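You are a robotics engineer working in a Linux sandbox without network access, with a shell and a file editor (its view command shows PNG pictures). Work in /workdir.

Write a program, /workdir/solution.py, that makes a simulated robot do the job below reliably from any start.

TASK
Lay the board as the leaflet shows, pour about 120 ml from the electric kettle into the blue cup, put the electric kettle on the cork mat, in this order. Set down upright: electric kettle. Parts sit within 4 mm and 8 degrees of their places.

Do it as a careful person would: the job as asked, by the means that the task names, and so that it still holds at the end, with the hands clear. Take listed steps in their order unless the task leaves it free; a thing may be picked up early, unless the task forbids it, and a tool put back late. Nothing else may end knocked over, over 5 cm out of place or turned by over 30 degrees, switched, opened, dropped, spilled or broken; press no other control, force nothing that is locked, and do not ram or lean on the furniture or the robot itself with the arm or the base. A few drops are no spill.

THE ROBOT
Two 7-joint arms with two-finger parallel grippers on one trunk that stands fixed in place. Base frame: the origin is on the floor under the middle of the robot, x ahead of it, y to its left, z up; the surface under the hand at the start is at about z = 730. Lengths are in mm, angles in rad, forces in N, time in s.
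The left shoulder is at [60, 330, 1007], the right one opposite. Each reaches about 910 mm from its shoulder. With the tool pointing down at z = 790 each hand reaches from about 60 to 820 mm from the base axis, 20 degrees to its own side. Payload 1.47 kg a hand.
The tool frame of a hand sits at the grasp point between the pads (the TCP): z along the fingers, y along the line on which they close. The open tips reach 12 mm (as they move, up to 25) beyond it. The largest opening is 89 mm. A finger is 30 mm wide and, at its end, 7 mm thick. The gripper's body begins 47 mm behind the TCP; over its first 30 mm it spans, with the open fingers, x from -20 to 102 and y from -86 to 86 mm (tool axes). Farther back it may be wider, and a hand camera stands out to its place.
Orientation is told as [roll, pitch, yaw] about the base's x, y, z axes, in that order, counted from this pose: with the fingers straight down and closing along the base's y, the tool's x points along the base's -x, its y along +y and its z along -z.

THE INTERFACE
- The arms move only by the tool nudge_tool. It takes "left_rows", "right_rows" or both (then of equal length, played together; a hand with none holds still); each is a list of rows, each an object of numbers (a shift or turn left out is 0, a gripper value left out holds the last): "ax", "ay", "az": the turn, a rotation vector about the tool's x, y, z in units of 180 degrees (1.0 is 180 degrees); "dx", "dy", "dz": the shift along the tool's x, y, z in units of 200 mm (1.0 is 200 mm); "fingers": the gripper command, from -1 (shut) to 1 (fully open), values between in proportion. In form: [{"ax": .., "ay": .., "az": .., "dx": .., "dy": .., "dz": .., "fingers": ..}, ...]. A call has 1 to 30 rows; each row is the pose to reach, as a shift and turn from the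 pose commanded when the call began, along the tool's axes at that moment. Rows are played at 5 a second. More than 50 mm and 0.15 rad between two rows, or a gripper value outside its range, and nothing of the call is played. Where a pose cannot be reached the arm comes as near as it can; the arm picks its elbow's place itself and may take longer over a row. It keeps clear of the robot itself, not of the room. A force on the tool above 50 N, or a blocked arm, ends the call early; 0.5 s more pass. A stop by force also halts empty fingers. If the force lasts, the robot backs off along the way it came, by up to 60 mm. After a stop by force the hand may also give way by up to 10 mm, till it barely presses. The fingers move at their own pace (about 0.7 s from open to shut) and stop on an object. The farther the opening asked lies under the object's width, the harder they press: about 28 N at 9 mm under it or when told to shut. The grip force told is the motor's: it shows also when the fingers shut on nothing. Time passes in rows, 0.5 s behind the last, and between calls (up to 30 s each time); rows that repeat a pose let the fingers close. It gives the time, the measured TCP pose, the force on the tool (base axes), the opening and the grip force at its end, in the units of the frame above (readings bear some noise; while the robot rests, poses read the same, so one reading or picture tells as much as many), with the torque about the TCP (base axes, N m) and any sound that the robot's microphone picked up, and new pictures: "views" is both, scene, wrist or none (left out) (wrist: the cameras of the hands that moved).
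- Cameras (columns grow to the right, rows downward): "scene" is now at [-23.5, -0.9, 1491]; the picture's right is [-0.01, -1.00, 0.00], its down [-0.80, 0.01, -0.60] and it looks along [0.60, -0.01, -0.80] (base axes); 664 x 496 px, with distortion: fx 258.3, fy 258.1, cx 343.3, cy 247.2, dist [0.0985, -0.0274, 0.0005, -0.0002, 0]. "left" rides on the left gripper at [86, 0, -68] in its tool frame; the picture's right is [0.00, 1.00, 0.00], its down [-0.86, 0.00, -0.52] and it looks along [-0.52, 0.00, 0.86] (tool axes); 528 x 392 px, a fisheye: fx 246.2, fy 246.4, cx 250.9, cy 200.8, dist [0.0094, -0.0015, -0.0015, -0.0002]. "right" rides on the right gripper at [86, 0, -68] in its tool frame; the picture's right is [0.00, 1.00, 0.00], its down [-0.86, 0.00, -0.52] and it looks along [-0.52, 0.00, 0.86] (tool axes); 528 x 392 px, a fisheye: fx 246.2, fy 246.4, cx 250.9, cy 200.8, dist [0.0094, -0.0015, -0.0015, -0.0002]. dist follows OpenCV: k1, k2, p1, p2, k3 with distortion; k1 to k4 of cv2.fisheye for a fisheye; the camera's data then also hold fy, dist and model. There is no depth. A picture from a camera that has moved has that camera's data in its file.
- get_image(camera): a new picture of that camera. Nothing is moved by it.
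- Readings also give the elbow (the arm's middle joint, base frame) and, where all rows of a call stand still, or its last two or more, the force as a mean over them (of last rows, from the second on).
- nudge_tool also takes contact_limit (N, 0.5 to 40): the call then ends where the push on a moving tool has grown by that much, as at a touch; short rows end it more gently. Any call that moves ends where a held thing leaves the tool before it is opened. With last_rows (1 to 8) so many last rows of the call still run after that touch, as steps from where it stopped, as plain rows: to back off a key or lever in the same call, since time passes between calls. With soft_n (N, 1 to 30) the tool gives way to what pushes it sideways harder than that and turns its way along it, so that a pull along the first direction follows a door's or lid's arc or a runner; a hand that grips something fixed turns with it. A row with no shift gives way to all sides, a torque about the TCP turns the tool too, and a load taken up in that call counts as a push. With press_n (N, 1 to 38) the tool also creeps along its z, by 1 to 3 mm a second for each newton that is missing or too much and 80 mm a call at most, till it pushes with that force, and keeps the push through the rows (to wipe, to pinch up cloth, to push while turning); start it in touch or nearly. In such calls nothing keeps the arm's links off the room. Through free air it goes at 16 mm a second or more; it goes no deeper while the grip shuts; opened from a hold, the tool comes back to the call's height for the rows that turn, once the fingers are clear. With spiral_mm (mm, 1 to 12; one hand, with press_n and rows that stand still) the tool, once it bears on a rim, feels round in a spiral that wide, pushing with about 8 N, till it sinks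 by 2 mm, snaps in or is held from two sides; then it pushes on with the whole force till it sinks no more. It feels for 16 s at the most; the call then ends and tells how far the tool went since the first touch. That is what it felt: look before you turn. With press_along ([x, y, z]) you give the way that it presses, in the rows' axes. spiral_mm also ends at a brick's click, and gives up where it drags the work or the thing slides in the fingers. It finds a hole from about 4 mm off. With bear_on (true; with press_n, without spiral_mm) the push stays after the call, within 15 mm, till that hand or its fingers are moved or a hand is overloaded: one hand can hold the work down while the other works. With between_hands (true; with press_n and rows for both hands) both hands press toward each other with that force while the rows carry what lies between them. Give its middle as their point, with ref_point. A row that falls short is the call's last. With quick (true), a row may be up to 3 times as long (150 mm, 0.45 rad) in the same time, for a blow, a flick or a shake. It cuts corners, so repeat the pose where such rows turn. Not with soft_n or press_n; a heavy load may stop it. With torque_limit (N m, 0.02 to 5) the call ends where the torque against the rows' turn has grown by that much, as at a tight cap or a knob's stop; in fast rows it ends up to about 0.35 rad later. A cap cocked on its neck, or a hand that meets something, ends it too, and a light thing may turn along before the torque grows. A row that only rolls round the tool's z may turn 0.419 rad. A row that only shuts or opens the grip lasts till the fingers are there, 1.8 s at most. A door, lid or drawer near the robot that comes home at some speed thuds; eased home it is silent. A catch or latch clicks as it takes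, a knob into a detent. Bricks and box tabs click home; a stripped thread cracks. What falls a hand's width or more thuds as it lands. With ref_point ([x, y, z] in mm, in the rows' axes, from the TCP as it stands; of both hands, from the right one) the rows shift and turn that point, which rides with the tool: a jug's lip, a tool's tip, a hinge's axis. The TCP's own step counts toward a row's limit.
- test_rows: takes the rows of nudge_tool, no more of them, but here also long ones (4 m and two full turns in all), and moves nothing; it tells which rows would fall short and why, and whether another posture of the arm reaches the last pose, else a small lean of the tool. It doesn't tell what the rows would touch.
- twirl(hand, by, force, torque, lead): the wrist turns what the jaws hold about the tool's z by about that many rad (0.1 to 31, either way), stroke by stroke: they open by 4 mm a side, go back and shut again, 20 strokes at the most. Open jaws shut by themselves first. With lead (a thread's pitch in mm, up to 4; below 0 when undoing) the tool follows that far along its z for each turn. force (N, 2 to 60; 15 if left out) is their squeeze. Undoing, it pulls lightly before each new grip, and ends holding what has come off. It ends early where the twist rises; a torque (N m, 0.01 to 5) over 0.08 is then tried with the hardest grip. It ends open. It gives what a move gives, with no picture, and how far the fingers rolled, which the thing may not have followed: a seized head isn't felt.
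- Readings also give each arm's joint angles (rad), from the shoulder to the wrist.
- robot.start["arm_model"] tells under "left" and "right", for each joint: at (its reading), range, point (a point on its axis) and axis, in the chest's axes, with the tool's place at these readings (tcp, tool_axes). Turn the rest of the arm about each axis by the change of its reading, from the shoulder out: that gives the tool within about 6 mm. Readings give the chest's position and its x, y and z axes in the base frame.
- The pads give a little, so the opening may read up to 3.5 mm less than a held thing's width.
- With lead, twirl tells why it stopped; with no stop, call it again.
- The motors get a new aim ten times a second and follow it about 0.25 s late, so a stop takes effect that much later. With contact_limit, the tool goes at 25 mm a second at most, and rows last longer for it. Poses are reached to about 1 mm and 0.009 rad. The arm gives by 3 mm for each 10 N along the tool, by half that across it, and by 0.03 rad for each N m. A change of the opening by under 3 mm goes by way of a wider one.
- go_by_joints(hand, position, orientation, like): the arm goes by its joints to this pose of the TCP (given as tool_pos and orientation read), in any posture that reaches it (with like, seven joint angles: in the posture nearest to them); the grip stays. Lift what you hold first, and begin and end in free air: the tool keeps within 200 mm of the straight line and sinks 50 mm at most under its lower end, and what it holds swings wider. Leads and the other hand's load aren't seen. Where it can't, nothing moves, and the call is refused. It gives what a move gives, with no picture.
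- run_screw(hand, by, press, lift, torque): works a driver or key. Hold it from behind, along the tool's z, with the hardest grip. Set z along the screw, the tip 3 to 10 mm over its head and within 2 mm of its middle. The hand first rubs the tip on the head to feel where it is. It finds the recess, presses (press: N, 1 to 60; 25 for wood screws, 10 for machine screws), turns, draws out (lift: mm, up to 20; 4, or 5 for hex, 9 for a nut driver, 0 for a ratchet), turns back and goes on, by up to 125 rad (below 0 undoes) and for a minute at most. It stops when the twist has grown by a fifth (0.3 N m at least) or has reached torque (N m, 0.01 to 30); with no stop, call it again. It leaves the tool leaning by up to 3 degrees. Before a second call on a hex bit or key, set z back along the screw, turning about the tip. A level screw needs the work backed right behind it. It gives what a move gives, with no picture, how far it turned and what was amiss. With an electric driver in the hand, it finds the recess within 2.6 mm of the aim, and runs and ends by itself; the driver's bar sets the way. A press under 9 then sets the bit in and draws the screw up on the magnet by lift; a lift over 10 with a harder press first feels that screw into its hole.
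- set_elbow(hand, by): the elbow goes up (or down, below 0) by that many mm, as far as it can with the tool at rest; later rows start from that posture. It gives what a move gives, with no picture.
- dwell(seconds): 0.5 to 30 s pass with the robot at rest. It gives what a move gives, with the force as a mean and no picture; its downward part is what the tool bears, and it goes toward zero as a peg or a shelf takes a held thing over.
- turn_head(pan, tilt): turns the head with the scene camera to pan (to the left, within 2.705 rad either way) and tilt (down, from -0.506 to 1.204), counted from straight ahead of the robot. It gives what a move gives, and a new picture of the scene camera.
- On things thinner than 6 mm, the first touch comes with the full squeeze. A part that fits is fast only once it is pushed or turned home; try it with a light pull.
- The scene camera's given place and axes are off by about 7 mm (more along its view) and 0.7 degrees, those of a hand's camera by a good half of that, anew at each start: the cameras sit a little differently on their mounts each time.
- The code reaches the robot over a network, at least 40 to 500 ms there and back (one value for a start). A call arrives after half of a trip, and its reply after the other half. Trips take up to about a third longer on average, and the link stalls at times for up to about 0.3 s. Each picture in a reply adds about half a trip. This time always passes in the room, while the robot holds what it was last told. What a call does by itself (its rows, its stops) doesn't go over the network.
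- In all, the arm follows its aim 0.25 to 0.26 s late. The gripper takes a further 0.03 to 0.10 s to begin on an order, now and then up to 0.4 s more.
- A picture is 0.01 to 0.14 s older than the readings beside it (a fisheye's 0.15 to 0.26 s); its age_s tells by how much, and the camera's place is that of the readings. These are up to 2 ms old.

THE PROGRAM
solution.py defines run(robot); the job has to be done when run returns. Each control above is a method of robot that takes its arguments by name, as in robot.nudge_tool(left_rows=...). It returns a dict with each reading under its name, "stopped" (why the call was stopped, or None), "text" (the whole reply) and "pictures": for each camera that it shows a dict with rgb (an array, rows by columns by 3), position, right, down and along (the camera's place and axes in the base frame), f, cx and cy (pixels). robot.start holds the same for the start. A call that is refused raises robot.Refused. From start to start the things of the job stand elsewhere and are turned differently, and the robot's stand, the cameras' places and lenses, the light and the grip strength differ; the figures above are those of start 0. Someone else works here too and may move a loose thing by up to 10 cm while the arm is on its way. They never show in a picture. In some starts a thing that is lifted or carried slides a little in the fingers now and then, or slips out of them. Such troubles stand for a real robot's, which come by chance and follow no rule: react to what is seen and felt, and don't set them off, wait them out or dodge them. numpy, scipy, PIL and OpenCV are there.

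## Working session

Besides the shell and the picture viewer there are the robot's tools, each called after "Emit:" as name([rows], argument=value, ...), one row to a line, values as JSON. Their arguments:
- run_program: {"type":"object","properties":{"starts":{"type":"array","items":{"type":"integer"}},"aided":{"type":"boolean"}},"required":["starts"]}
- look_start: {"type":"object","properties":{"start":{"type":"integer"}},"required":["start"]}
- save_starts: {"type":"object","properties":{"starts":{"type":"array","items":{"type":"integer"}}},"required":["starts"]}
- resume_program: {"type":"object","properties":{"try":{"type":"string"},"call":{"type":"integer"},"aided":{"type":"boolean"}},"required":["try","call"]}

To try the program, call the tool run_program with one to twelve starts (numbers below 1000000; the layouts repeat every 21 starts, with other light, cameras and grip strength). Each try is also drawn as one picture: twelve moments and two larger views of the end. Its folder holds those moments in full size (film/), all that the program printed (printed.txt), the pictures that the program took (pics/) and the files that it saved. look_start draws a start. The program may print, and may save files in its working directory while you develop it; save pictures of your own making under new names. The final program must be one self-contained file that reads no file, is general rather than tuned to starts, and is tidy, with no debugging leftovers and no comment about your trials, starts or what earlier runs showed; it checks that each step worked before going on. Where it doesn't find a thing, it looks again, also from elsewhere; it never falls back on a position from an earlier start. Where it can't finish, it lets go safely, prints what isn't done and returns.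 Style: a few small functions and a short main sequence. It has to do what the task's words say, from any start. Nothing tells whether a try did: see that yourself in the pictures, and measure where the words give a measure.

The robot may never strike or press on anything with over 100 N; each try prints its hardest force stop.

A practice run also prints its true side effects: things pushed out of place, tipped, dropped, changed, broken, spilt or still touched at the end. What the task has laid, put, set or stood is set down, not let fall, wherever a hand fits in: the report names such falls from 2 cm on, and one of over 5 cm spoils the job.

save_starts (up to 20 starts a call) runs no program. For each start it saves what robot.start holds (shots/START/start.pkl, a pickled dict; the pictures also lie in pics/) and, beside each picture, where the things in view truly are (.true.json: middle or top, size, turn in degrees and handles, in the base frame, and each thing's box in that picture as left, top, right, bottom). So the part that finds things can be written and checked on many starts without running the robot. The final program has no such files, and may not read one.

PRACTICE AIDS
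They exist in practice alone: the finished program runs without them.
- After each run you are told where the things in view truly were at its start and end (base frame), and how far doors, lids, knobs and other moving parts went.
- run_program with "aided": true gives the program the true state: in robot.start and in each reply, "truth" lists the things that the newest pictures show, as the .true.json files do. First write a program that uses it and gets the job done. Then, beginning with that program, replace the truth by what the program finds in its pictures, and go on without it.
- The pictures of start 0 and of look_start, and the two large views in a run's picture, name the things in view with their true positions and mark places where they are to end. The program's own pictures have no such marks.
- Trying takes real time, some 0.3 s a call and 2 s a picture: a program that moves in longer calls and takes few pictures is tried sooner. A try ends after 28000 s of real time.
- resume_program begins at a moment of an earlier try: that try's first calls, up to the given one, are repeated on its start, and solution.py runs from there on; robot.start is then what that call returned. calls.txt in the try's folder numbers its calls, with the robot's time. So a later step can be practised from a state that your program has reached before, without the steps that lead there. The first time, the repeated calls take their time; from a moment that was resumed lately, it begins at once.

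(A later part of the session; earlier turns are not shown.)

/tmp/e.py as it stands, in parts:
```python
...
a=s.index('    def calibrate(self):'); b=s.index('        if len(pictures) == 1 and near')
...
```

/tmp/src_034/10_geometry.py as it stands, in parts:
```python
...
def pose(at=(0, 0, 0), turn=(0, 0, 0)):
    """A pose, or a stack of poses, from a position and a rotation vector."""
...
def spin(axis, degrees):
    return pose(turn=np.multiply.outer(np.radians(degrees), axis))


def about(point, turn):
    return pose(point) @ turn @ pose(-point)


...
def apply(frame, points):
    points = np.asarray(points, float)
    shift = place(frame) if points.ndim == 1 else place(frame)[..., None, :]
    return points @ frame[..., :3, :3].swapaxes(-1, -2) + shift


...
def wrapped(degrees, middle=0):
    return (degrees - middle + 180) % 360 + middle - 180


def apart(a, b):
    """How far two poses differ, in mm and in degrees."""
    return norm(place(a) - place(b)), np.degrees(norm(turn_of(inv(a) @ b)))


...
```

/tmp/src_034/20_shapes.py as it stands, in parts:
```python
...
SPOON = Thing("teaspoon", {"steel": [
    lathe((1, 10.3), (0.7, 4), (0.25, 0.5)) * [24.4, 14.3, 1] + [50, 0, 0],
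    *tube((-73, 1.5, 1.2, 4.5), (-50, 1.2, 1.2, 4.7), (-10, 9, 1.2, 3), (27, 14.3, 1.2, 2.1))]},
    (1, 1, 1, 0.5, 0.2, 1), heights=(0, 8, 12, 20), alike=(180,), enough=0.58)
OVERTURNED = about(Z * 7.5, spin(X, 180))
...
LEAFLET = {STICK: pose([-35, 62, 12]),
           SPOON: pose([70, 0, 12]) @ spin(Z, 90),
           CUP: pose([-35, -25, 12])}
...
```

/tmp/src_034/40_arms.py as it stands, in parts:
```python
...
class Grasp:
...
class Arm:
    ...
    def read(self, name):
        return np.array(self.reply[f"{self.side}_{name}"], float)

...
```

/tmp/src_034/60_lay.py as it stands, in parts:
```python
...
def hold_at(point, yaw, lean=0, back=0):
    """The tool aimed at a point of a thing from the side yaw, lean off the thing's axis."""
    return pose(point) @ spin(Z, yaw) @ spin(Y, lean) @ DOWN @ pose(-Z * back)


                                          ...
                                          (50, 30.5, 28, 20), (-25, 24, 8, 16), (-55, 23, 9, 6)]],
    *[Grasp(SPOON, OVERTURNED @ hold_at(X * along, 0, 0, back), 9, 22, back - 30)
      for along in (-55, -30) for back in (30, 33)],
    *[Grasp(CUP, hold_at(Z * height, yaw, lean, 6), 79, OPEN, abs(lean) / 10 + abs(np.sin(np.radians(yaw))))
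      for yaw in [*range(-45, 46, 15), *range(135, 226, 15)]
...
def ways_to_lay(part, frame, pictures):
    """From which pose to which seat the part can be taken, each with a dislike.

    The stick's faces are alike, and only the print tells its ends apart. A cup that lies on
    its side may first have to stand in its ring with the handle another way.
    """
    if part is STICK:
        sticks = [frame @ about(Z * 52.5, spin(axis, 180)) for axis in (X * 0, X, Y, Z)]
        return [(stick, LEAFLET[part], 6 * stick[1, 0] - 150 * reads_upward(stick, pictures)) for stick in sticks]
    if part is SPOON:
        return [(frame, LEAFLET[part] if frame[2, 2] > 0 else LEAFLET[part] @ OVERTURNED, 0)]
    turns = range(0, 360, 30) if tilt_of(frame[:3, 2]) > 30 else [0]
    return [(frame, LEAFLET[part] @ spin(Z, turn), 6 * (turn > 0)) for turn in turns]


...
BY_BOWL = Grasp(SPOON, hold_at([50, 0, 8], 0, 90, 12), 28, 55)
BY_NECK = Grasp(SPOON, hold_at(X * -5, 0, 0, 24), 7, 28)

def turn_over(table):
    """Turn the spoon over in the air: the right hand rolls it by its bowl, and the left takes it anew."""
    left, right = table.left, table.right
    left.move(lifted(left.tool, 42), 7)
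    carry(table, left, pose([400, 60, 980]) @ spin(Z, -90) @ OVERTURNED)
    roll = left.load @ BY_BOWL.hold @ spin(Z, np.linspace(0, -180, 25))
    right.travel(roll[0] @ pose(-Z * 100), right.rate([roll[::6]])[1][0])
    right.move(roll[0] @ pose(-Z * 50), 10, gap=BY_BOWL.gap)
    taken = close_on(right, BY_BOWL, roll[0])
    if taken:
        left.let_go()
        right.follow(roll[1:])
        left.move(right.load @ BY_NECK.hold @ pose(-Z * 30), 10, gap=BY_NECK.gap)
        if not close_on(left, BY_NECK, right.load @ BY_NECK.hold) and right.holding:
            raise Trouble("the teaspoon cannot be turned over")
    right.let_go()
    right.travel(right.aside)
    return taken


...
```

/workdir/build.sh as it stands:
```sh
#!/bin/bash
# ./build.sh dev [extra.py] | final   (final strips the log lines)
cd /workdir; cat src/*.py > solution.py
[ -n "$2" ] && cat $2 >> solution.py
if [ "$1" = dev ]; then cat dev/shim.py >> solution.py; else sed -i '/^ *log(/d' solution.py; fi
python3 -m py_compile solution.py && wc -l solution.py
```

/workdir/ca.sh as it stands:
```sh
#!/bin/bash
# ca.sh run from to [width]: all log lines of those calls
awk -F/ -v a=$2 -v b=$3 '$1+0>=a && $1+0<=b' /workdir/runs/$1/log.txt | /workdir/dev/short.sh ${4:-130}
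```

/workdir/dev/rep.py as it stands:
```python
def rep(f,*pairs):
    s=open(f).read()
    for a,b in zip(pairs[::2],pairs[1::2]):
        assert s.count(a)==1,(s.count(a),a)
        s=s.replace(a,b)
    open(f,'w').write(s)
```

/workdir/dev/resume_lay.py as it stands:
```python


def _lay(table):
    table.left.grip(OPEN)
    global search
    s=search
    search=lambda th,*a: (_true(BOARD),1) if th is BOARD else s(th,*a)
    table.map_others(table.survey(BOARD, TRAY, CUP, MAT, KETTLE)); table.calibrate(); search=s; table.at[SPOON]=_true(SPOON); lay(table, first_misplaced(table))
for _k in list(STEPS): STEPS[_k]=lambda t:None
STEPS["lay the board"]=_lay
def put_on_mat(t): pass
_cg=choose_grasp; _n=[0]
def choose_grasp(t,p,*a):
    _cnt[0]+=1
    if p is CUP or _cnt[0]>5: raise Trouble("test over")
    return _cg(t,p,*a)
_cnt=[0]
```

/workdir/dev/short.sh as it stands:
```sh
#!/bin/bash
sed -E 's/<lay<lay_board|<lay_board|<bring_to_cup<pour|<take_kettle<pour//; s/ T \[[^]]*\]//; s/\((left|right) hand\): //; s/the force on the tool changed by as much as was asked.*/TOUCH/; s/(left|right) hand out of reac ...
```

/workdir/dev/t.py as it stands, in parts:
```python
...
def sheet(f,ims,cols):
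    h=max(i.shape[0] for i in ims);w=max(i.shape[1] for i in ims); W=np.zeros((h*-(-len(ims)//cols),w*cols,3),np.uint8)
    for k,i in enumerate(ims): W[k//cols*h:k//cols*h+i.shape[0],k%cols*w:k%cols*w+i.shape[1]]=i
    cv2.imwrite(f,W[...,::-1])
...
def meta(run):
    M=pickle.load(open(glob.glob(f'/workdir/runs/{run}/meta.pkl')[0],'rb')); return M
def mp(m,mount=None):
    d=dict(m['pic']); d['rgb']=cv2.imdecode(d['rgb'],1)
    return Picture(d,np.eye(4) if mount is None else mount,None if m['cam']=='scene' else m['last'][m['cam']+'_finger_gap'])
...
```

```bash
cd /workdir && cat dev/t.py | head -70; grep -E 'teaspoon' runs/033_start134/log.txt | sed -n 8,22p | ./dev/short.sh 160; grep -E 'teaspoon' runs/033_start133/log.txt | sed -n 8,20p | ./dev/short.sh 160
```

```text
import glob,pickle,json,time,sys,os
for f in sorted(glob.glob('/workdir/src/*.py')): exec(compile(open(f).read(),f,'exec'))
np.set_printoptions(precision=2,suppress=True,linewidth=200)
NAMES={'serving board':BOARD,'crockery board':TRAY,'cork mat':MAT,'drink stick':STICK,'long teaspoon':SPOON,'blue cup':CUP,'electric kettle':KETTLE}
def topic(r,c=None,mount=None,gap=89):
    c=c or list(r['pictures'])[0]; m=np.eye(4) if mount is None else mount
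    if c=='scene': return Picture(r['pictures'][c],m)
    return Picture(r['pictures'][c],m,gap)
def lp(f,mount=None,gap=89): return topic(pickle.load(open(f,'rb')),None,mount,gap)
def middle(th): return {KETTLE:[36.5,0,101.5],CUP:[15,0,36],STICK:[0,0,52.5],SPOON:[0,0,7.3],BOARD:[0,0,20],MAT:[0,0,4],TRAY:[0,0,18]}[th]
def err(th,T,t):
    y=wrapped(bearing(T[:3,0])-t['yaw'])
    if th in (STICK,TRAY): y=wrapped(2*y)/2
    if th is MAT: y=0
    return np.r_[apply(T,middle(th))-t['centre'],y,np.degrees(np.arccos(np.clip(T[2,2],-1,1)))-t['tilt']]
def draw(p,items,sc=2,crop=None,im=None):
    im=cv2.resize(np.uint8(255*(p.rgb/255)**.7) if im is None else im,None,fx=sc,fy=sc,interpolation=cv2.INTER_CUBIC)
    im[cv2.resize(p.clear,im.shape[1::-1])<.5,2]=120; allp=[]
    for th,T in items:
        for pcs in th.pieces.values():
            u=p.pixels(apply(T,outline(pcs,apply(inv(T),place(p.camera)))[0])); allp.append(u)
            for x,y in np.int32(np.round((u+.5)*sc-.5)):
                if 0<=x<im.shape[1] and 0<=y<im.shape[0]: im[y,x]=(0,255,0)
    if crop:
        u=np.vstack(allp); c=(u.min(0)+u.max(0))/2*sc; im=cv2.getRectSubPix(im,(crop,crop),(int(c[0])+.5,int(c[1])+.5))
    return im
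def sheet(f,ims,cols):
    h=max(i.shape[0] for i in ims);w=max(i.shape[1] for i in ims); W=np.zeros((h*-(-len(ims)//cols),w*cols,3),np.uint8)
    for k,i in enumerate(ims): W[k//cols*h:k//cols*h+i.shape[0],k%cols*w:k%cols*w+i.shape[1]]=i
    cv2.imwrite(f,W[...,::-1])
def gray(m): return np.uint8(np.dstack([m]*3)*255)
def meta(run):
    M=pickle.load(open(glob.glob(f'/workdir/runs/{run}/meta.pkl')[0],'rb')); return M
def mp(m,mount=None):
    d=dict(m['pic']); d['rgb']=cv2.imdecode(d['rgb'],1)
    return Picture(d,np.eye(4) if mount is None else mount,None if m['cam']=='scene' else m['last'][m['cam']+'_finger_gap'])
def mtool(m,h): r=m['last']; return pose(r[h+'_tool_pos'],Rotation.from_euler('xyz',r[h+'_orientation']).as_rotvec())@DOWN
135/235 DROP teaspoon 14
148/257 refine teaspoon pic 37 q 0.38 [-24. -86. 6.8 -14.4 16.3] first_misplaced
148/257 seated? teaspoon [-11.6 -7.3 1.5] [13.7 34.5] q0.38
156/272 search teaspoon pic 40 q 0.81 [0.5 -0.3 -0.3 0.4 2.4] search_well<look_closely<find
156/272 grasp teaspoon 16 15.009634861880649 60.362870238191064 [-0. 0. -1.] [-55. -0. 23.]
161/280 refine teaspoon pic 41 q 0.81 [1.5 1.2 -7.5 0.3 -9.7] seize
163/282 refine teaspoon pic 42 q 0.81 [-0.4 0.1 0.4 -0.1 -4.5] seize
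163/282 settle teaspoon pic 42 q 0.81 [0.1 0.1 -0.7 0.2 -1.4] seize
177/305 search teaspoon pic 45 q 0.77 [0. -0.2 1.1 0.3 0.8] search_well<look_closely<find
177/305 grasp teaspoon 24 3.6944061764979055 61.30797307738992 [-0. 0. -1.] [5. -0. 28.]
182/313 refine teaspoon pic 46 q 0.85 [0.3 0.4 -0.3 -0.3 -1.8] seize
184/316 refine teaspoon pic 47 q 0.78 [-0.7 0.4 1. 0.4 -0.7] seize
184/316 settle teaspoon pic 47 q 0.77 [-0.4 0.2 1. 0.3 0.4] seize
198/338 search teaspoon pic 50 q 0.77 [-0.1 -0.6 0.8 0.5 0.5] search_well<look_closely<find
198/338 grasp teaspoon 20 3.165906684199402 65.16302498416078 [-0. 0. -1.] [12. -0. 33.]
117/207 DROP teaspoon 36
130/230 refine teaspoon pic 35 q 0.07 [-5.4 -61.8 10.7 42.7 -169.6] first_misplaced
130/230 seated? teaspoon [-2.1 9.9 -0.6] [10.1 10.5] q0.07
138/244 search teaspoon pic 38 q 0.88 [-0.6 -0.7 -0.3 1. -0.1] search_well<look_closely<find
138/244 grasp teaspoon 8 0.6035765691795718 47.287935779923025 [0. 0. 1.] [-55. -0. -18.]
143/251 refine teaspoon pic 39 q 0.89 [-3.6 -2.5 -9.1 1. 3.7] seize
145/254 refine teaspoon pic 40 q 0.81 [-3.5 -2.3 -6.1 0.7 2.6] seize
145/254 settle teaspoon pic 40 q 0.83 [-0.2 -1.1 0.1 1.3 0.3] seize
159/275 search teaspoon pic 43 q 0.87 [0.8 -0.4 0. 1.6 0.5] search_well<look_closely<find
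159/275 grasp teaspoon 8 0.9442069432123747 48.66440403757518 [0. 0. 1.] [-30. -0. -18.]
164/284 refine teaspoon pic 44 q 0.84 [-3.1 -2. -11.1 0.7 2.3] seize
166/287 refine teaspoon pic 45 q 0.74 [-2.4 -1.3 -5.1 0.3 0.3] seize
166/287 settle teaspoon pic 45 q 0.83 [0.8 -0.5 0.1 1.3 0.4] seize
```

```bash
cd /workdir && cat > /tmp/g.py <<'E'
exec(open('dev/t.py').read())
ims=[]
for run,idx in (('033_start133',(36,38,40)),('033_start134',(39,42,47))):
    M=meta(run)
    for i in idx:
        p=mp(M[i]); ims.append(np.uint8(255*(p.rgb/255)**.7))
    t=M[idx[0]]['truth']
    B=pose([*t['serving board']['centre'][:2],730])@spin(Z,t['serving board']['yaw'])
    s=t['long teaspoon']; print(run,apply(inv(B),s['centre']),s['yaw']-t['serving board']['yaw'],s['tilt'],s, t['crockery board'])
sheet('/tmp/a.png',ims,3)
E
python3 /tmp/g.py
```

```text
033_start133 [128.26 -40.06   8.  ] 57.0 176 {'name': 'long teaspoon', 'centre': [361.0, 141.0, 738.0], 'size': [149.0, 29.0, 15.0], 'yaw': 179.0, 'tilt': 176, 'foot_top_z': [726.0, 750.0], 'handles': [[382.0, 140.0, 740.0]]} {'name': 'crockery board', 'centre': [361.0, 290.0, 748.0], 'size': [240.0, 190.0, 36.0], 'yaw': -85.0, 'tilt': 0, 'foot_top_z': [730.0, 766.0]}
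033_start134 [ 40.49 -74.04  14.  ] 113.0 17 {'name': 'long teaspoon', 'centre': [352.0, 161.0, 744.0], 'size': [149.0, 29.0, 15.0], 'yaw': -55.0, 'tilt': 17, 'foot_top_z': [726.0, 763.0], 'handles': [[340.0, 178.0, 742.0]]} {'name': 'crockery board', 'centre': [401.0, 359.0, 748.0], 'size': [240.0, 190.0, 36.0], 'yaw': -90.0, 'tilt': 0, 'foot_top_z': [730.0, 766.0]}
```

View /tmp/a.png

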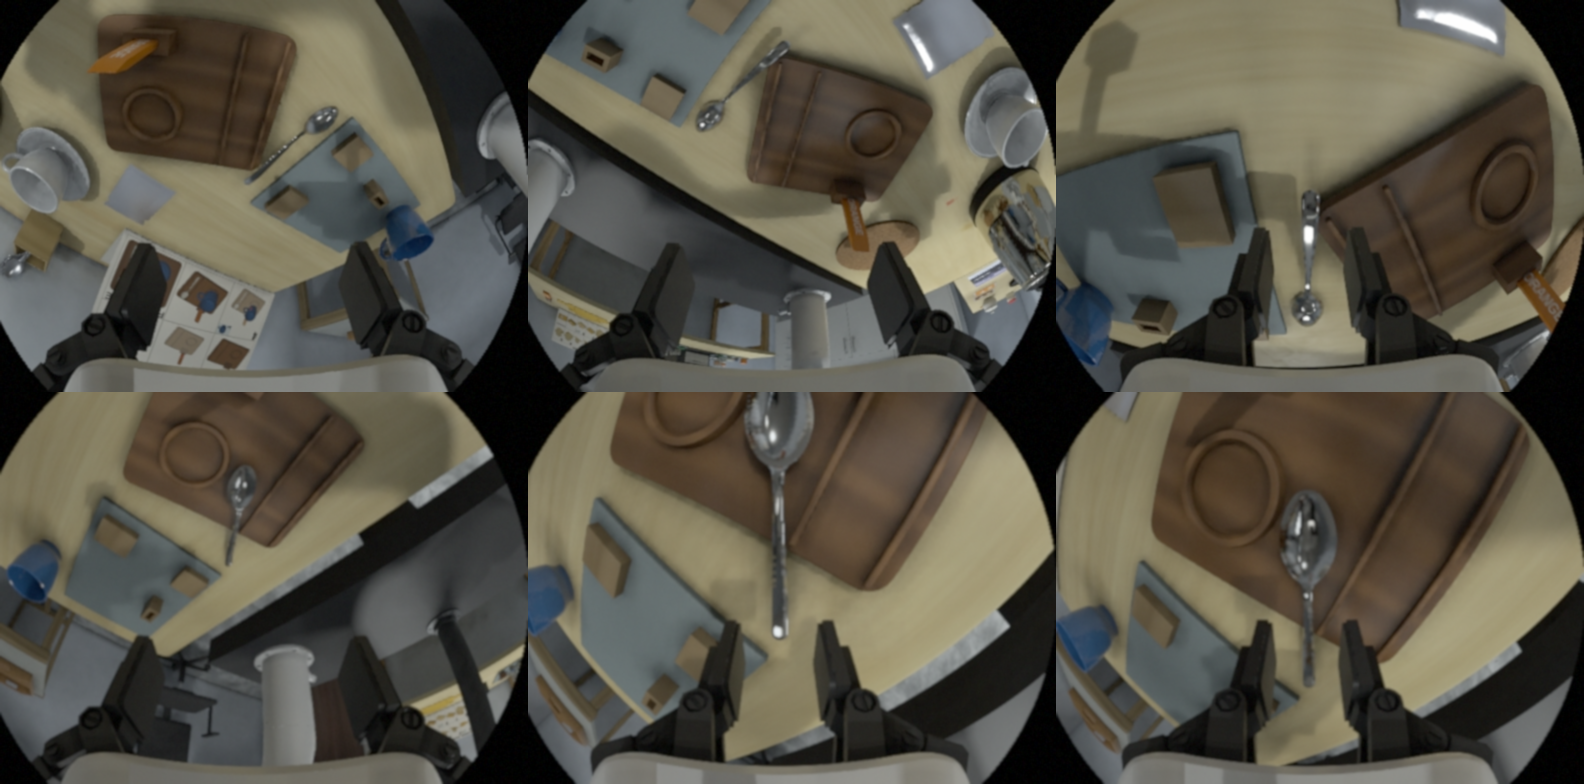

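```bash
cd /workdir && cat > /tmp/e.py <<'E'
exec(open('dev/rep.py').read())
rep('src/60_lay.py',
'''    *[Grasp(SPOON, OVERTURNED @ hold_at(X * along, 0, 0, back), 9, 22, back - 30)
      for along in (-55, -30) for back in (30, 33)],
''','''    *[Grasp(SPOON, OVERTURNED @ hold_at(X * along, 0, 0, back), width, width + 13, abs(back - 30))
      for along, back, width in [(-55, 30, 9), (-55, 33, 9), (-30, 30, 9), (-30, 33, 9), (5, 26, 6.5)]],
''',
'''    The stick's faces are alike, and only the print tells its ends apart. A cup that lies on
    its side may first have to stand in its ring with the handle another way.
''','''    The stick's faces are alike, and only the print tells its ends apart. A spoon that leans
    sideways may be taken as if it lay flat. A cup that lies on its side may first have to
    stand in its ring with the handle another way.
''',
'''        return [(frame, LEAFLET[part] if frame[2, 2] > 0 else LEAFLET[part] @ OVERTURNED, 0)]
''','''        seat = LEAFLET[part] if frame[2, 2] > 0 else LEAFLET[part] @ OVERTURNED
        flat = frame @ about(Z * 7.5, pose(turn=-X * np.arctan(frame[2, 1] / frame[2, 2])))
        return [(frame, seat, 0), (flat, seat, 30)]
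''')
E
python3 /tmp/e.py && python3 -c "
exec(open('dev/t.py').read())
for f in (spin(Z,30)@spin(Y,5)@spin(X,16), spin(Z,30)@spin(Y,5)@spin(X,170)):
    print(ways_to_lay(SPOON,f,None)[1][0])
" && ./build.sh dev dev/resume_lay.py
```

```text
[[ 0.86 -0.5   0.08  1.01]
 [ 0.5   0.87  0.04 -1.8 ]
 [-0.09  0.    1.   -0.29]
 [ 0.    0.    0.    1.  ]]
[[ 0.86  0.5  -0.08  0.66]
 [ 0.5  -0.87 -0.04 -1.12]
 [-0.09  0.   -1.    0.11]
 [ 0.    0.    0.    1.  ]]
1499 solution.py
```

Emit:
resume_program(try="033_start133", call=130, aided=true)

```text
start 133: the program ran to its end; ended at 578 s after 201 calls; force stops 0; side effects: none; picture: runs/035_start133/film.png
truly, at the start (base frame, mm): serving board middle [395.0, 11.0, 750.0], turned 122.0 degrees; drink stick middle [311.0, 285.0, 790.0], turned -85.0 degrees; long teaspoon middle [369.0, 205.0, 757.0], turned 5.0 degrees; blue cup middle [314.0, 394.0, 774.0], turned 20.0 degrees; electric kettle middle [601.0, -349.0, 831.0], turned -85.0 degrees; cork mat middle [312.0, -258.0, 734.0], turned -17.0 degrees; crockery board middle [361.0, 290.0, 748.0], turned -85.0 degrees; kettle lid middle [598.0, -314.0, 924.0], turned to -0.0 degrees (shut 0.0, open 82.0); cup middle [614.0, -117.0, 767.0], turned -86.0 degrees; saucer middle [613.0, -100.0, 741.0], turned -90.0 degrees; silver sachet middle [587.0, 48.0, 733.0]; kettle switch middle [606.0, -405.0, 929.0], turned to -0.0 degrees (shut 0.0, open 14.0)
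truly, at the end (base frame, mm): serving board middle [396.0, 13.0, 750.0], turned 123.0 degrees; drink stick middle [363.0, -49.0, 794.0], turned 123.0 degrees; long teaspoon middle [357.0, 69.0, 749.0], turned -148.0 degrees; blue cup middle [315.0, 394.0, 774.0], turned 20.0 degrees; electric kettle middle [601.0, -349.0, 831.0], turned -85.0 degrees; cork mat middle [312.0, -258.0, 734.0], turned -17.0 degrees; kettle switch middle [606.0, -405.0, 929.0], turned to -0.0 degrees (shut 0.0, open 14.0); kettle lid middle [598.0, -314.0, 924.0], turned to -0.0 degrees (shut 0.0, open 82.0)
truly, parts that move: kettle lid turns from 0 (shut) to 82 (open) degrees: -0 at the start, -0 to -0 on the way, -0 at the end; kettle switch turns from 0 (shut) to 14 (open) degrees: -0 at the start, -0 to -0 on the way, -0 at the end
Stopped, as test over. Not done: lay the board, pour the water, put the kettle on the mat, check the result.
```

Emit:
resume_program(try="033_start134", call=148, aided=true)

```text
start 134: the program ran to its end; ended at 523 s after 147 calls; force stops 0; side effects: none; picture: runs/036_start134/film.png
truly, at the start (base frame, mm): serving board middle [407.0, 96.0, 750.0], turned -167.0 degrees; drink stick middle [351.0, 359.0, 790.0], turned -90.0 degrees; long teaspoon middle [401.0, 274.0, 757.0], turned 0.0 degrees; blue cup middle [551.0, 413.0, 766.0], turned 75.0 degrees; electric kettle middle [726.0, -322.0, 831.0], turned 71.0 degrees; cork mat middle [445.0, -201.0, 734.0], turned -59.0 degrees; crockery board middle [401.0, 359.0, 748.0], turned -90.0 degrees
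truly, at the end (base frame, mm): serving board middle [407.0, 97.0, 750.0], turned -168.0 degrees; drink stick middle [455.0, 44.0, 794.0], turned 12.0 degrees; long teaspoon middle [351.0, 161.0, 744.0], turned -54.0 degrees; blue cup middle [551.0, 413.0, 766.0], turned 75.0 degrees; electric kettle middle [726.0, -322.0, 831.0], turned 71.0 degrees; cork mat middle [445.0, -201.0, 734.0], turned -59.0 degrees; crockery board middle [401.0, 359.0, 748.0], turned -90.0 degrees
truly, parts that move: kettle switch turns from 0 (shut) to 14 (open) degrees: -0 at the start, -0 to -0 on the way, -0 at the end
Stopped, as test over. Not done: lay the board, pour the water, put the kettle on the mat, check the result.
```

```bash
cd /workdir && grep -E '  grasp |close_on|seated.*teas' runs/035_start133/log.txt | head -40 | ./dev/short.sh 170; echo;  grep -E '  grasp |close_on|teaspoon' runs/036_start134/log.txt | head -50 | ./dev/short.sh 170
```

```text
31/287 seated? teaspoon [-10.4 5. 2.4] [11.6 4.6] q0.06
39/301 grasp teaspoon 20 0.5212786498672097 48.24455530549542 [0. 0. 1.] [-55. -0. -18.]
48/315 ! nu l [415.3 138.3 773.4] F [-0.1 0.3 2.1] g 21.6 0.1 close_on<seize<lay<_lay row 5 TOUCH
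49/316 . nu l [415.3 139.7 774.2] F [-1.7 0. -0.6] g 22.4 0.1 close_on<seize<lay<_lay
60/335 grasp teaspoon 20 1.1261796911134312 44.05474639286829 [0. 0. 1.] [-30. -0. -18.]
69/348 . nu l [389.2 141.3 771.7] F [-0.3 0.9 3.9] g 22.1 0.1 close_on<seize<lay<_lay
70/349 ! nu l [389.5 140.9 771.5] F [0.5 0.8 1.8] g 22.1 0.1 move_exactly<close_on<seize<lay<_lay row 1 TOUCH
71/350 . nu l [388.2 141.5 771.7] F [0. -1. 0.9] g 22.1 0.8 close_on<seize<lay<_lay
82/368 grasp teaspoon 20 1.532131203043033 60.697864874018876 [0. 0. 1.] [5. -0. -11.]
91/380 . nu l [354.5 141.8 758.9] F [-0.8 -0.7 -0.9] g 19.4 0.0 close_on<seize<lay<_lay
92/382 ! nu l [354.8 141.9 756.9] F [0.9 -0.3 -0.1] g 19.4 0.0 move_exactly<close_on<seize<lay<_lay row 1 TOUCH
93/382 . nu l [354.7 141.9 758.] F [0. 0. 0.5] g 19.4 0.1 close_on<seize<lay<_lay
94/384 . nu l [354.8 141.9 757.9] F [0. 0.5 0.3] g 6.8 27.4 grip<close_on<seize<lay<_lay
100/399 . nu r [399.8 -5. 989.1] F [1.6 1.6 -0.6] g 55.0 0.1 close_on<turn_over<lay<_lay
101/400 . nu r [400.7 -1.9 988.1] F [-0.6 0.2 0.] g 55.0 0.0 move_exactly<close_on<turn_over<lay<_lay
102/402 . nu r [400.4 -2.3 988.3] F [0.4 -0.7 0.1] g 28.3 27.7 grip<close_on<turn_over<lay<_lay
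108/414 . nu l [401.4 65.4 1009.] F [0.6 -0.3 -0.3] g 27.7 0.0 close_on<turn_over<lay<_lay
109/415 . nu l [401.2 65.5 1004.3] F [0.6 -0.4 -1.3] g 27.7 0.0 move_exactly<close_on<turn_over<lay<_lay
110/416 . nu l [401.3 65.6 1005.6] F [-0.3 0.7 0.1] g 27.7 0.0 move_exactly<close_on<turn_over<lay<_lay
111/418 . nu l [401.5 65.9 1005.6] F [1.7 0.1 -0.9] g 7.5 28.0 grip<close_on<turn_over<lay<_lay
136/466 seated? teaspoon [-2.7 2.4 0.8] [3.6 13.6] q0.77
144/480 grasp teaspoon 52 1.0264085994053795 40.293491036925715 [-0. 0. -1.] [12. -0. 33.]
153/497 . nu l [347.3 67.2 778.4] F [0.1 0.4 1.] g 16.3 0.0 close_on<seize<lay<_lay
154/498 . nu l [346.4 66.3 774.8] F [-0.1 0.1 -0.9] g 16.3 0.1 move_exactly<close_on<seize<lay<_lay
155/500 . nu l [346.4 66.3 775.1] F [-0.3 -0.7 1.3] g 6.4 26.7 grip<close_on<seize<lay<_lay
169/525 seated? teaspoon [-1.4 -3.1 -0.3] [3.4 15.4] q0.83
177/540 grasp teaspoon 44 0.4412037640341446 23.644165879843655 [0. 0. -1.] [5. 0. 28.]
186/553 ! nu l [356.4 59.3 775.5] F [-0.6 1.3 1.1] g 17.8 0.1 close_on<seize<lay<_lay row 5 TOUCH
187/554 . nu l [357.8 57.7 777.4] F [0.1 -0.5 -0.2] g 17.8 0.0 close_on<seize<lay<_lay

31/316 refine teaspoon pic 11 q 0.38 [-25.6 -82.5 3.1 -12.4 15.4] first_misplaced<_lay
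31/316 seated? teaspoon [-13.4 -2.5 -2.2] [13.6 33.9] q0.38
39/331 search teaspoon pic 14 q 0.75 [0.2 -0.5 1.5 1.4 2.] search_well<look_closely<find<lay<_lay
39/331 grasp teaspoon 46 1.9396168815416064 50.0 [0. 0. -1.] [50. 0. 30.5]
44/340 refine teaspoon pic 15 q 0.88 [0.4 -1.8 -0.7 1.1 -3.8] seize<lay<_lay
46/343 refine teaspoon pic 16 q 0.83 [0.4 -2.8 -1.4 1.3 -2.8] seize<lay<_lay
46/343 settle teaspoon pic 16 q 0.72 [-0.3 -0.6 1.3 1.5 -0.7] seize<lay<_lay
48/347 ! nu l [373.6 118. 779.3] F [-1.2 0.3 1.2] g 39.9 0.0 close_on<seize<lay<_lay row 5 TOUCH
49/348 . nu l [373.3 117.1 780.2] F [0. -0.4 0.3] g 39.9 0.1 close_on<seize<lay<_lay
60/368 search teaspoon pic 19 q 0.81 [-0.2 0.2 1.2 1.5 1.2] search_well<look_closely<find<lay<_lay
60/368 grasp teaspoon 40 9.183863150310968 51.41962054353324 [-0. 0. -1.] [-55. -0. 23.]
65/376 refine teaspoon pic 20 q 0.80 [-0. 0.9 0.3 1.4 -0.2] seize<lay<_lay
67/379 refine teaspoon pic 21 q 0.84 [0.6 1.1 0.2 1.5 -3.7] seize<lay<_lay
67/379 settle teaspoon pic 21 q 0.73 [0.3 0.5 0.8 1.5 -1.8] seize<lay<_lay
69/384 ! nu l [313.9 204.8 759.9] F [0.1 0.4 0.5] g 20.6 0.1 close_on<seize<lay<_lay row 5 TOUCH
70/385 . nu l [313.5 204.7 760.5] F [-0.2 0. -0.6] g 20.5 0.1 close_on<seize<lay<_lay
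81/403 search teaspoon pic 24 q 0.77 [-0.5 -0. 1.5 1.4 0.5] search_well<look_closely<find<lay<_lay
81/403 grasp teaspoon 46 1.521839100553932 60.669651884598046 [0. 0. -1.] [5. 0. 28.]
86/413 refine teaspoon pic 25 q 0.89 [-0.1 -0.8 2. 2.2 -3.5] seize<lay<_lay
88/416 refine teaspoon pic 26 q 0.90 [0.4 -1.1 0.2 1.3 -3.1] seize<lay<_lay
88/416 settle teaspoon pic 26 q 0.79 [-0.6 -0.1 1.3 1.4 -0.4] seize<lay<_lay
90/420 ! nu l [345.3 154. 775.8] F [1.7 1. 0.7] g 18.5 0.0 close_on<seize<lay<_lay row 5 TOUCH
91/420 . nu l [344. 153.9 776.8] F [-0.3 0.5 -0.5] g 18.5 0.0 close_on<seize<lay<_lay
102/441 search teaspoon pic 29 q 0.76 [-0.1 -0.4 1.3 0.6 -0.5] search_well<look_closely<find<lay<_lay
102/441 grasp teaspoon 44 1.9591288015068409 64.59407746437505 [-0. 0. -1.] [12. -0. 33.]
107/449 refine teaspoon pic 30 q 0.81 [-0.3 -0.3 2.8 0.6 2.1] seize<lay<_lay
109/452 refine teaspoon pic 31 q 0.81 [-0.2 -0.4 2.2 1.1 0.8] seize<lay<_lay
109/452 settle teaspoon pic 31 q 0.77 [-0.2 -0.3 1.2 0.7 -1.4] seize<lay<_lay
111/456 ! nu l [350.2 147.8 776.6] F [-0.4 -0.4 -1.1] g 16.5 0.4 close_on<seize<lay<_lay row 5 TOUCH
112/457 . nu l [350.2 148.1 777.7] F [0.1 -0.7 -0.1] g 16.5 0.2 close_on<seize<lay<_lay
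123/475 search teaspoon pic 34 q 0.77 [1.1 -0.6 1.3 0.7 0.4] search_well<look_closely<find<lay<_lay
123/475 grasp teaspoon 44 1.4887360162170702 66.0 [0. 0. -1.] [50. 0. 30.5]
128/485 refine teaspoon pic 35 q 0.86 [1.2 -1.8 -1.4 0.3 -4.7] seize<lay<_lay
130/488 refine teaspoon pic 36 q 0.85 [0.7 -1.4 0.9 0.6 -3.5] seize<lay<_lay
130/488 settle teaspoon pic 36 q 0.77 [0.7 -0.5 1.1 0.7 -0.8] seize<lay<_lay
132/492 ! nu l [372.9 118.2 779.4] F [-0.8 -1.2 1.2] g 39.9 0.2 close_on<seize<lay<_lay row 5 TOUCH
133/493 . nu l [371.9 118.3 779.9] F [0.3 0.3 0.6] g 39.9 0.1 close_on<seize<lay<_lay
144/513 search teaspoon pic 39 q 0.78 [0.7 -0.2 1.1 0.9 2.5] search_well<look_closely<find<lay<_lay
```

```bash
cd /workdir && cat > /tmp/g.py <<'E'
exec(open('dev/t.py').read())
M=meta(sys.argv[1]); last=None
for m in M:
    t=m['truth']; 
    if 'long teaspoon' not in t: continue
    s=t['long teaspoon']; B=pose([*t['serving board']['centre'][:2],730])@spin(Z,t['serving board']['yaw'])
    k=(tuple(s['centre']),s['yaw'],s['tilt'])
    if k!=last: print(m['call'],m['where'][:40],apply(inv(B),s['centre']),wrapped(s['yaw']-t['serving board']['yaw']),s['tilt'],s['foot_top_z'])
    last=k
E
python3 /tmp/g.py 035_start133; ./ca.sh 035_start133 112 136 170 | head -50
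```

```text
4 survey<_lay [128.26 -40.06   8.  ] 57.0 176 [726.0, 750.0]
119 look<_look2<set_in_place<lay<_lay [66.78  3.08 39.  ] 92.0 1 [762.0, 777.0]
130 look<_look2<circle<circle_board<first_mi [72.94  0.32 19.  ] 92.0 17 [738.0, 761.0]
163 look<_look2<circle<circle_board<first_mi [68.21  2.21 19.  ] 89.0 13 [738.0, 760.0]
112/420 . nu r [402. -1.3 988.5] F [-0.2 -0.8 0.] g 55.1 0.1 grip<let_go<turn_over<lay<_lay
113/422 . nu r [402.5 -76.3 987.3] F [0.2 0.4 -0.7] g 55.1 0.1 let_go<turn_over<lay<_lay
114/423 . nu r [403.4 -78.1 1031.2] F [0.6 -0.6 -0.2] g 55.1 0.1 travel<turn_over<lay<_lay
115/429 . go r [330.4 -480.3 1149.7] F [-0.4 0.8 -0.1] g 55.1 0.0 travel<turn_over<lay<_lay
116/431 . nu l [402. 64.9 1048.6] F [-0.5 0.2 -0.5] g 7.5 28.2 set_in_place<lay<_lay
117/434 . nu l [365.6 74.7 810.1] F [-0.1 -0.6 -1.2] g 7.5 27.9 carry<set_in_place<lay<_lay
118/436 . nu l [361.4 69.3 787.5] F [0.2 0.1 -0.3] g 7.5 27.9 set_in_place<lay<_lay
119/436 inhand teaspoon [0.2 0.5 1.8 -0.5 -0.9]
119/436 refine serving board pic 27 q 0.64 [1.8 0.2 0. 1.7 0.] track<set_in_place<lay<_lay
120/438 . nu l [364.5 71.7 773.6] F [-0.1 0.1 -0.1] g 7.5 28.1 move_exactly<set_in_place<lay<_lay
121/439 . nu l [362.7 72.7 773.4] F [0.4 -0.3 -0.6] g 7.5 28.0 move_exactly<set_in_place<lay<_lay
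122/439 . nu l [363.8 71.1 774.9] F [0.3 0.4 0.5] g 7.5 28.0 move_exactly<set_in_place<lay<_lay
123/442 ! nu l [362.5 71.8 767.5] F [0.2 -0.1 0.1] g 7.5 27.8 sink_to<set_in_place<lay<_lay row 10 TOUCH
124/444 . nu l [362.4 71.8 767.] F [-1.6 0.3 -1.5] g 28.3 0.1 grip<let_go<set_in_place<lay<_lay
125/446 !MOVED serving board [396.0, 10.0, 750.0] [396.0, 13.0, 750.0] 122.0 123.0
125/446 . nu l [363.2 71.6 841.5] F [1. 0.2 -0.8] g 28.3 0.1 let_go<set_in_place<lay<_lay
126/447 . nu l [363.1 71.9 950.] F [0. 0.5 0.5] g 28.3 0.0 travel<circle<circle_board<first_misplaced<lay
127/453 . go l [405.6 11.6 950.4] F [0.1 -1.2 1.1] g 28.3 0.1 travel<circle<circle_board<first_misplaced<lay<_lay
128/454 . nu l [407.1 12.6 908.3] F [0.1 -0.3 0.] g 28.3 0.2 travel<circle<circle_board<first_misplaced<lay
129/456 . nu l [407. 12.6 908.5] F [-0.5 -1.2 -0.2] g 88.6 0.0 grip<circle<circle_board<first_misplaced<lay<_lay
131/459 . nu l [395.7 18.4 907.4] F [0. -0.3 0.2] g 88.6 0.1 circle<circle_board<first_misplaced<lay<_lay
133/463 . nu l [387.5 9.9 908.5] F [-0.1 0.2 -0.3] g 88.6 0.1 circle<circle_board<first_misplaced<lay<_lay
135/466 . nu l [398.2 -0. 908.] F [-0.5 0.4 0.] g 88.6 0.1 circle<circle_board<first_misplaced<lay<_lay
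136/466 refine serving board pic 31 q 0.69 [1.4 -0. 0. 0.6 0.] track<first_misplaced<lay<_lay
136/466 refine drink stick pic 31 q 0.74 [2.3 -0.8 0.4 1.9 0.5] first_misplaced<lay<_lay
136/466 seated? drink stick [0.1 0.7 -0.1] [0.7 1.4] q0.74
136/466 refine teaspoon pic 31 q 0.77 [-0. -0.5 1.1 0.9 -3.6] first_misplaced<lay<_lay
136/466 seated? teaspoon [-2.7 2.4 0.8] [3.6 13.6] q0.77
```

```bash
cd /workdir && for r in runs/02[0-7]_* runs/034_*; do grep -h '=FINAL' $r/log.txt | sed 's/\[ */[/g; s/  */ /g' | awk -v r=$(basename $r) -F'[][]' '{split($4,a," "); if (a[5]<-2) print r, $4}'; done; grep -h 'seated? teaspoon' runs/02[5-7]_*/log.txt runs/034_*/log.txt | grep -E 'q0\.[5-9]' | sed 's/\[ */[/g; s/  */ /g' | awk -F'[][]' '{split($4,a," "); n++; if (a[2]>6) m++} END {print n, m}'
```

```text
020_start27 0.2 0.1 0.3 0. -5. 
020_start30 1.1 -0.5 0.3 0. -5. 
020_start38 -1.4 -0. 0.3 1. -5. 
021_start30 1.1 -0.5 0.3 0. -5. 
021_start54 -0.8 0.1 0.3 -1. -5. 
023_start30 -0.9 -0.5 0.3 0. -5. 
023_start56 0.1 0.4 0.3 -1. -5. 
023_start57 -2.1 -1.5 0.3 0. -5. 
023_start61 -1.4 -0.6 0.3 0. -5. 
024_start63 0.2 0.4 0.3 -0. -5. 
024_start69 -1.9 3.3 0.3 0. -5. 
024_start70 -0.1 1.4 0.3 -0. -5. 
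024_start77 0.1 -0.6 0.3 -0. -5. 
025_start63 2.3 2.9 0.3 -1. -5. 
025_start84 2.3 0.9 0.3 -1. -5. 
025_start85 -0.6 1. 0.3 -1. -5. 
026_start104 2.3 -38.7 2.3 66. -10. 
034_start129 -1. 0.1 0.3 -1. -5. 
121 2grep: runs/022_start14/log.txt: No such file or directory
grep: runs/022_start35/log.txt: No such file or directory
grep: runs/022_start56/log.txt: No such file or directory
```

```bash
cd /workdir && ./ca.sh 035_start133 144 163 170 | head -30; ./ca.sh 035_start133 177 190 170 | head -30
```

```text
144/480 search teaspoon pic 34 q 0.75 [0.7 -0.8 -0.1 1. -2.] search_well<look_closely<find<lay<_lay
144/480 grasp teaspoon 52 1.0264085994053795 40.293491036925715 [-0. 0. -1.] [12. -0. 33.]
145/484 . nu l [385.6 97.2 949.7] F [-0.8 -0.3 -0.3] g 88.6 0.0 travel<seize<lay<_lay
146/488 . go l [327.8 93.1 950.4] F [0.1 0.6 0.3] g 88.6 0.1 travel<seize<lay<_lay
147/489 . nu l [329.2 93.7 871.3] F [-0.3 0.8 -1.1] g 88.6 0.0 travel<seize<lay<_lay
148/491 . nu l [330.6 87.6 849.8] F [-0.4 -0.4 -0.5] g 31.1 0.1 seize<lay<_lay
149/491 refine teaspoon pic 35 q 0.91 [1.4 0.6 0.4 0.8 -1.9] seize<lay<_lay
150/494 . nu l [338.4 77.7 802.4] F [-1.5 1. 0.4] g 31.1 0.2 seize<lay<_lay
151/494 refine teaspoon pic 36 q 0.86 [0.8 0.6 2.6 1.1 -1.] seize<lay<_lay
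151/494 settle teaspoon pic 36 q 0.70 [0.7 -0.4 0.3 -0.6 -17.] seize<lay<_lay
152/496 . nu l [346.6 68.1 800.7] F [-0.3 0.2 -0.7] g 16.3 0.1 seize<lay<_lay
153/497 . nu l [347.3 67.2 778.4] F [0.1 0.4 1.] g 16.3 0.0 close_on<seize<lay<_lay
154/498 . nu l [346.4 66.3 774.8] F [-0.1 0.1 -0.9] g 16.3 0.1 move_exactly<close_on<seize<lay<_lay
155/500 . nu l [346.4 66.3 775.1] F [-0.3 -0.7 1.3] g 6.4 26.7 grip<close_on<seize<lay<_lay
156/501 . nu l [346.7 66.7 816.5] F [-0.5 -0.5 -0.1] g 0.0 20.9 set_in_place<lay<_lay
157/503 . nu l [346.7 66.7 816.4] F [-0.1 -0.3 0.8] g 16.3 0.1 grip<let_go<set_in_place<lay<_lay
158/505 . nu l [345.8 65.9 891.5] F [-0.3 -0.3 -0.5] g 16.3 0.1 let_go<set_in_place<lay<_lay
159/506 . nu l [346.3 66.7 950.5] F [-0.1 0.6 -0.6] g 16.3 0.0 travel<circle<circle_board<first_misplaced<lay
160/511 . go l [406.5 14.5 950.] F [0.1 -0.1 -0.8] g 16.3 0.1 travel<circle<circle_board<first_misplaced<lay<_lay
161/512 . nu l [405.7 16.2 907.7] F [-0.3 0.4 -0.7] g 16.3 0.0 travel<circle<circle_board<first_misplaced<lay
162/514 . nu l [405.8 16.3 907.8] F [0.4 0.1 0.9] g 88.6 0.1 grip<circle<circle_board<first_misplaced<lay<_lay
177/540 search teaspoon pic 43 q 0.81 [0.9 -0.4 -0.7 0.7 4.2] search_well<look_closely<find<lay<_lay
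177/540 grasp teaspoon 44 0.4412037640341446 23.644165879843655 [0. 0. -1.] [5. 0. 28.]
178/543 . nu l [384.1 99.8 950.2] F [0.1 -0.3 -0.2] g 88.6 0.0 travel<seize<lay<_lay
179/544 . go l [373.3 36. 949.6] F [0.1 -0.4 0.3] g 88.6 0.0 travel<seize<lay<_lay
180/545 . nu l [372.6 34.8 864.] F [0.4 -0.5 0.4] g 88.6 0.1 travel<seize<lay<_lay
181/547 . nu l [371. 41.3 844.3] F [-0.2 0.1 0.8] g 32.4 0.1 seize<lay<_lay
182/547 refine teaspoon pic 44 q 0.82 [0.3 0. 0.3 1.8 -1.7] seize<lay<_lay
183/549 . nu l [361.5 54.4 797.1] F [0.1 0.3 -0.4] g 32.7 0.0 seize<lay<_lay
184/549 refine teaspoon pic 45 q 0.84 [-0.6 -0.5 1. 0.8 0.4] seize<lay<_lay
184/549 settle teaspoon pic 45 q 0.78 [0.5 -0.2 0.5 0.9 5.7] seize<lay<_lay
185/551 . nu l [361.4 52.9 792.1] F [-0.4 0.2 -0.3] g 17.8 0.0 seize<lay<_lay
186/553 ! nu l [356.4 59.3 775.5] F [-0.6 1.3 1.1] g 17.8 0.1 close_on<seize<lay<_lay row 5 TOUCH
187/554 . nu l [357.8 57.7 777.4] F [0.1 -0.5 -0.2] g 17.8 0.0 close_on<seize<lay<_lay
188/555 . nu l [357.8 58. 777.2] F [0. 0.3 0.1] g 17.8 0.1 grip<let_go<seize<lay<_lay
189/557 . nu l [369.2 38. 848.2] F [0.5 0.5 0.1] g 17.8 0.0 let_go<seize<lay<_lay
190/558 . nu l [369.9 41. 948.5] F [0.2 -0.1 1.1] g 17.8 0.0 travel<circle<look_closely<find<lay
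```

```bash
cd /workdir && cp /tmp/src_034/60_lay.py src/60_lay.py && cat > /tmp/e.py <<'E'
exec(open('dev/rep.py').read())
rep('src/60_lay.py',
'''    *[Grasp(SPOON, OVERTURNED @ hold_at(X * along, 0, 0, back), 9, 22, back - 30)
      for along in (-55, -30) for back in (30, 33)],
''','''    *[Grasp(SPOON, spin(X, roll) @ hold_at(X * -40, yaw, 0, 26), 9, 20, 12)
      for yaw in (0, 180) for roll in (-14, 14)],
    *[Grasp(SPOON, OVERTURNED @ hold_at(X * along, 0, 0, back), width, width + 13, abs(back - 30))
      for along, back, width in [(-55, 30, 9), (-55, 33, 9), (-30, 30, 9), (-30, 33, 9), (5, 26, 6.5)]],
''',
'hold_at(X * -5, 0, 0, 24), 7, 28)','hold_at(X * -5, 0, 0, 25), 7, 18)',
'gap=BY_NECK.gap)','gap=BY_NECK.gap + 10)')
E
python3 /tmp/e.py && ./build.sh dev dev/resume_lay.py
```

```text
1498 solution.py
```

Emit:
resume_program(try="033_start134", call=148, aided=true)

```text
start 134: the program ran to its end; ended at 549 s after 163 calls; force stops 0; side effects: none; picture: runs/037_start134/film.png
truly, at the start (base frame, mm): serving board middle [407.0, 96.0, 750.0], turned -167.0 degrees; drink stick middle [351.0, 359.0, 790.0], turned -90.0 degrees; long teaspoon middle [401.0, 274.0, 757.0], turned 0.0 degrees; blue cup middle [551.0, 413.0, 766.0], turned 75.0 degrees; electric kettle middle [726.0, -322.0, 831.0], turned 71.0 degrees; cork mat middle [445.0, -201.0, 734.0], turned -59.0 degrees; crockery board middle [401.0, 359.0, 748.0], turned -90.0 degrees
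truly, at the end (base frame, mm): serving board middle [408.0, 97.0, 750.0], turned -168.0 degrees; drink stick middle [456.0, 44.0, 794.0], turned 12.0 degrees; long teaspoon middle [341.0, 81.0, 749.0], turned -78.0 degrees; blue cup middle [551.0, 413.0, 766.0], turned 75.0 degrees; electric kettle middle [726.0, -322.0, 831.0], turned 71.0 degrees; cork mat middle [445.0, -201.0, 734.0], turned -59.0 degrees; crockery board middle [401.0, 359.0, 748.0], turned -90.0 degrees
Stopped, as test over. Not done: lay the board, pour the water, put the kettle on the mat, check the result.
```

Emit:
resume_program(try="033_start133", call=130, aided=true)

```text
start 133: the program ran to its end; ended at 668 s after 250 calls; force stops 0; side effects: none; picture: runs/038_start133/film.png
truly, at the start (base frame, mm): serving board middle [395.0, 11.0, 750.0], turned 122.0 degrees; drink stick middle [311.0, 285.0, 790.0], turned -85.0 degrees; long teaspoon middle [369.0, 205.0, 757.0], turned 5.0 degrees; blue cup middle [314.0, 394.0, 774.0], turned 20.0 degrees; electric kettle middle [601.0, -349.0, 831.0], turned -85.0 degrees; cork mat middle [312.0, -258.0, 734.0], turned -17.0 degrees; crockery board middle [361.0, 290.0, 748.0], turned -85.0 degrees; kettle lid middle [598.0, -314.0, 924.0], turned to -0.0 degrees (shut 0.0, open 82.0); cup middle [614.0, -117.0, 767.0], turned -86.0 degrees; saucer middle [613.0, -100.0, 741.0], turned -90.0 degrees; silver sachet middle [587.0, 48.0, 733.0]; kettle switch middle [606.0, -405.0, 929.0], turned to -0.0 degrees (shut 0.0, open 14.0)
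truly, at the end (base frame, mm): serving board middle [395.0, 11.0, 750.0], turned 122.0 degrees; drink stick middle [362.0, -51.0, 794.0], turned 123.0 degrees; long teaspoon middle [357.0, 70.0, 749.0], turned -148.0 degrees; blue cup middle [315.0, 394.0, 774.0], turned 20.0 degrees; electric kettle middle [601.0, -349.0, 831.0], turned -85.0 degrees; cork mat middle [312.0, -258.0, 734.0], turned -17.0 degrees; kettle switch middle [606.0, -405.0, 929.0], turned to -0.0 degrees (shut 0.0, open 14.0); kettle lid middle [598.0, -314.0, 924.0], turned to -0.0 degrees (shut 0.0, open 82.0)
truly, parts that move: kettle lid turns from 0 (shut) to 82 (open) degrees: -0 at the start, -0 to -0 on the way, -0 at the end; kettle switch turns from 0 (shut) to 14 (open) degrees: -0 at the start, -0 to -0 on the way, -0 at the end
Stopped, as test over. Not done: lay the board, pour the water, put the kettle on the mat, check the result.
```

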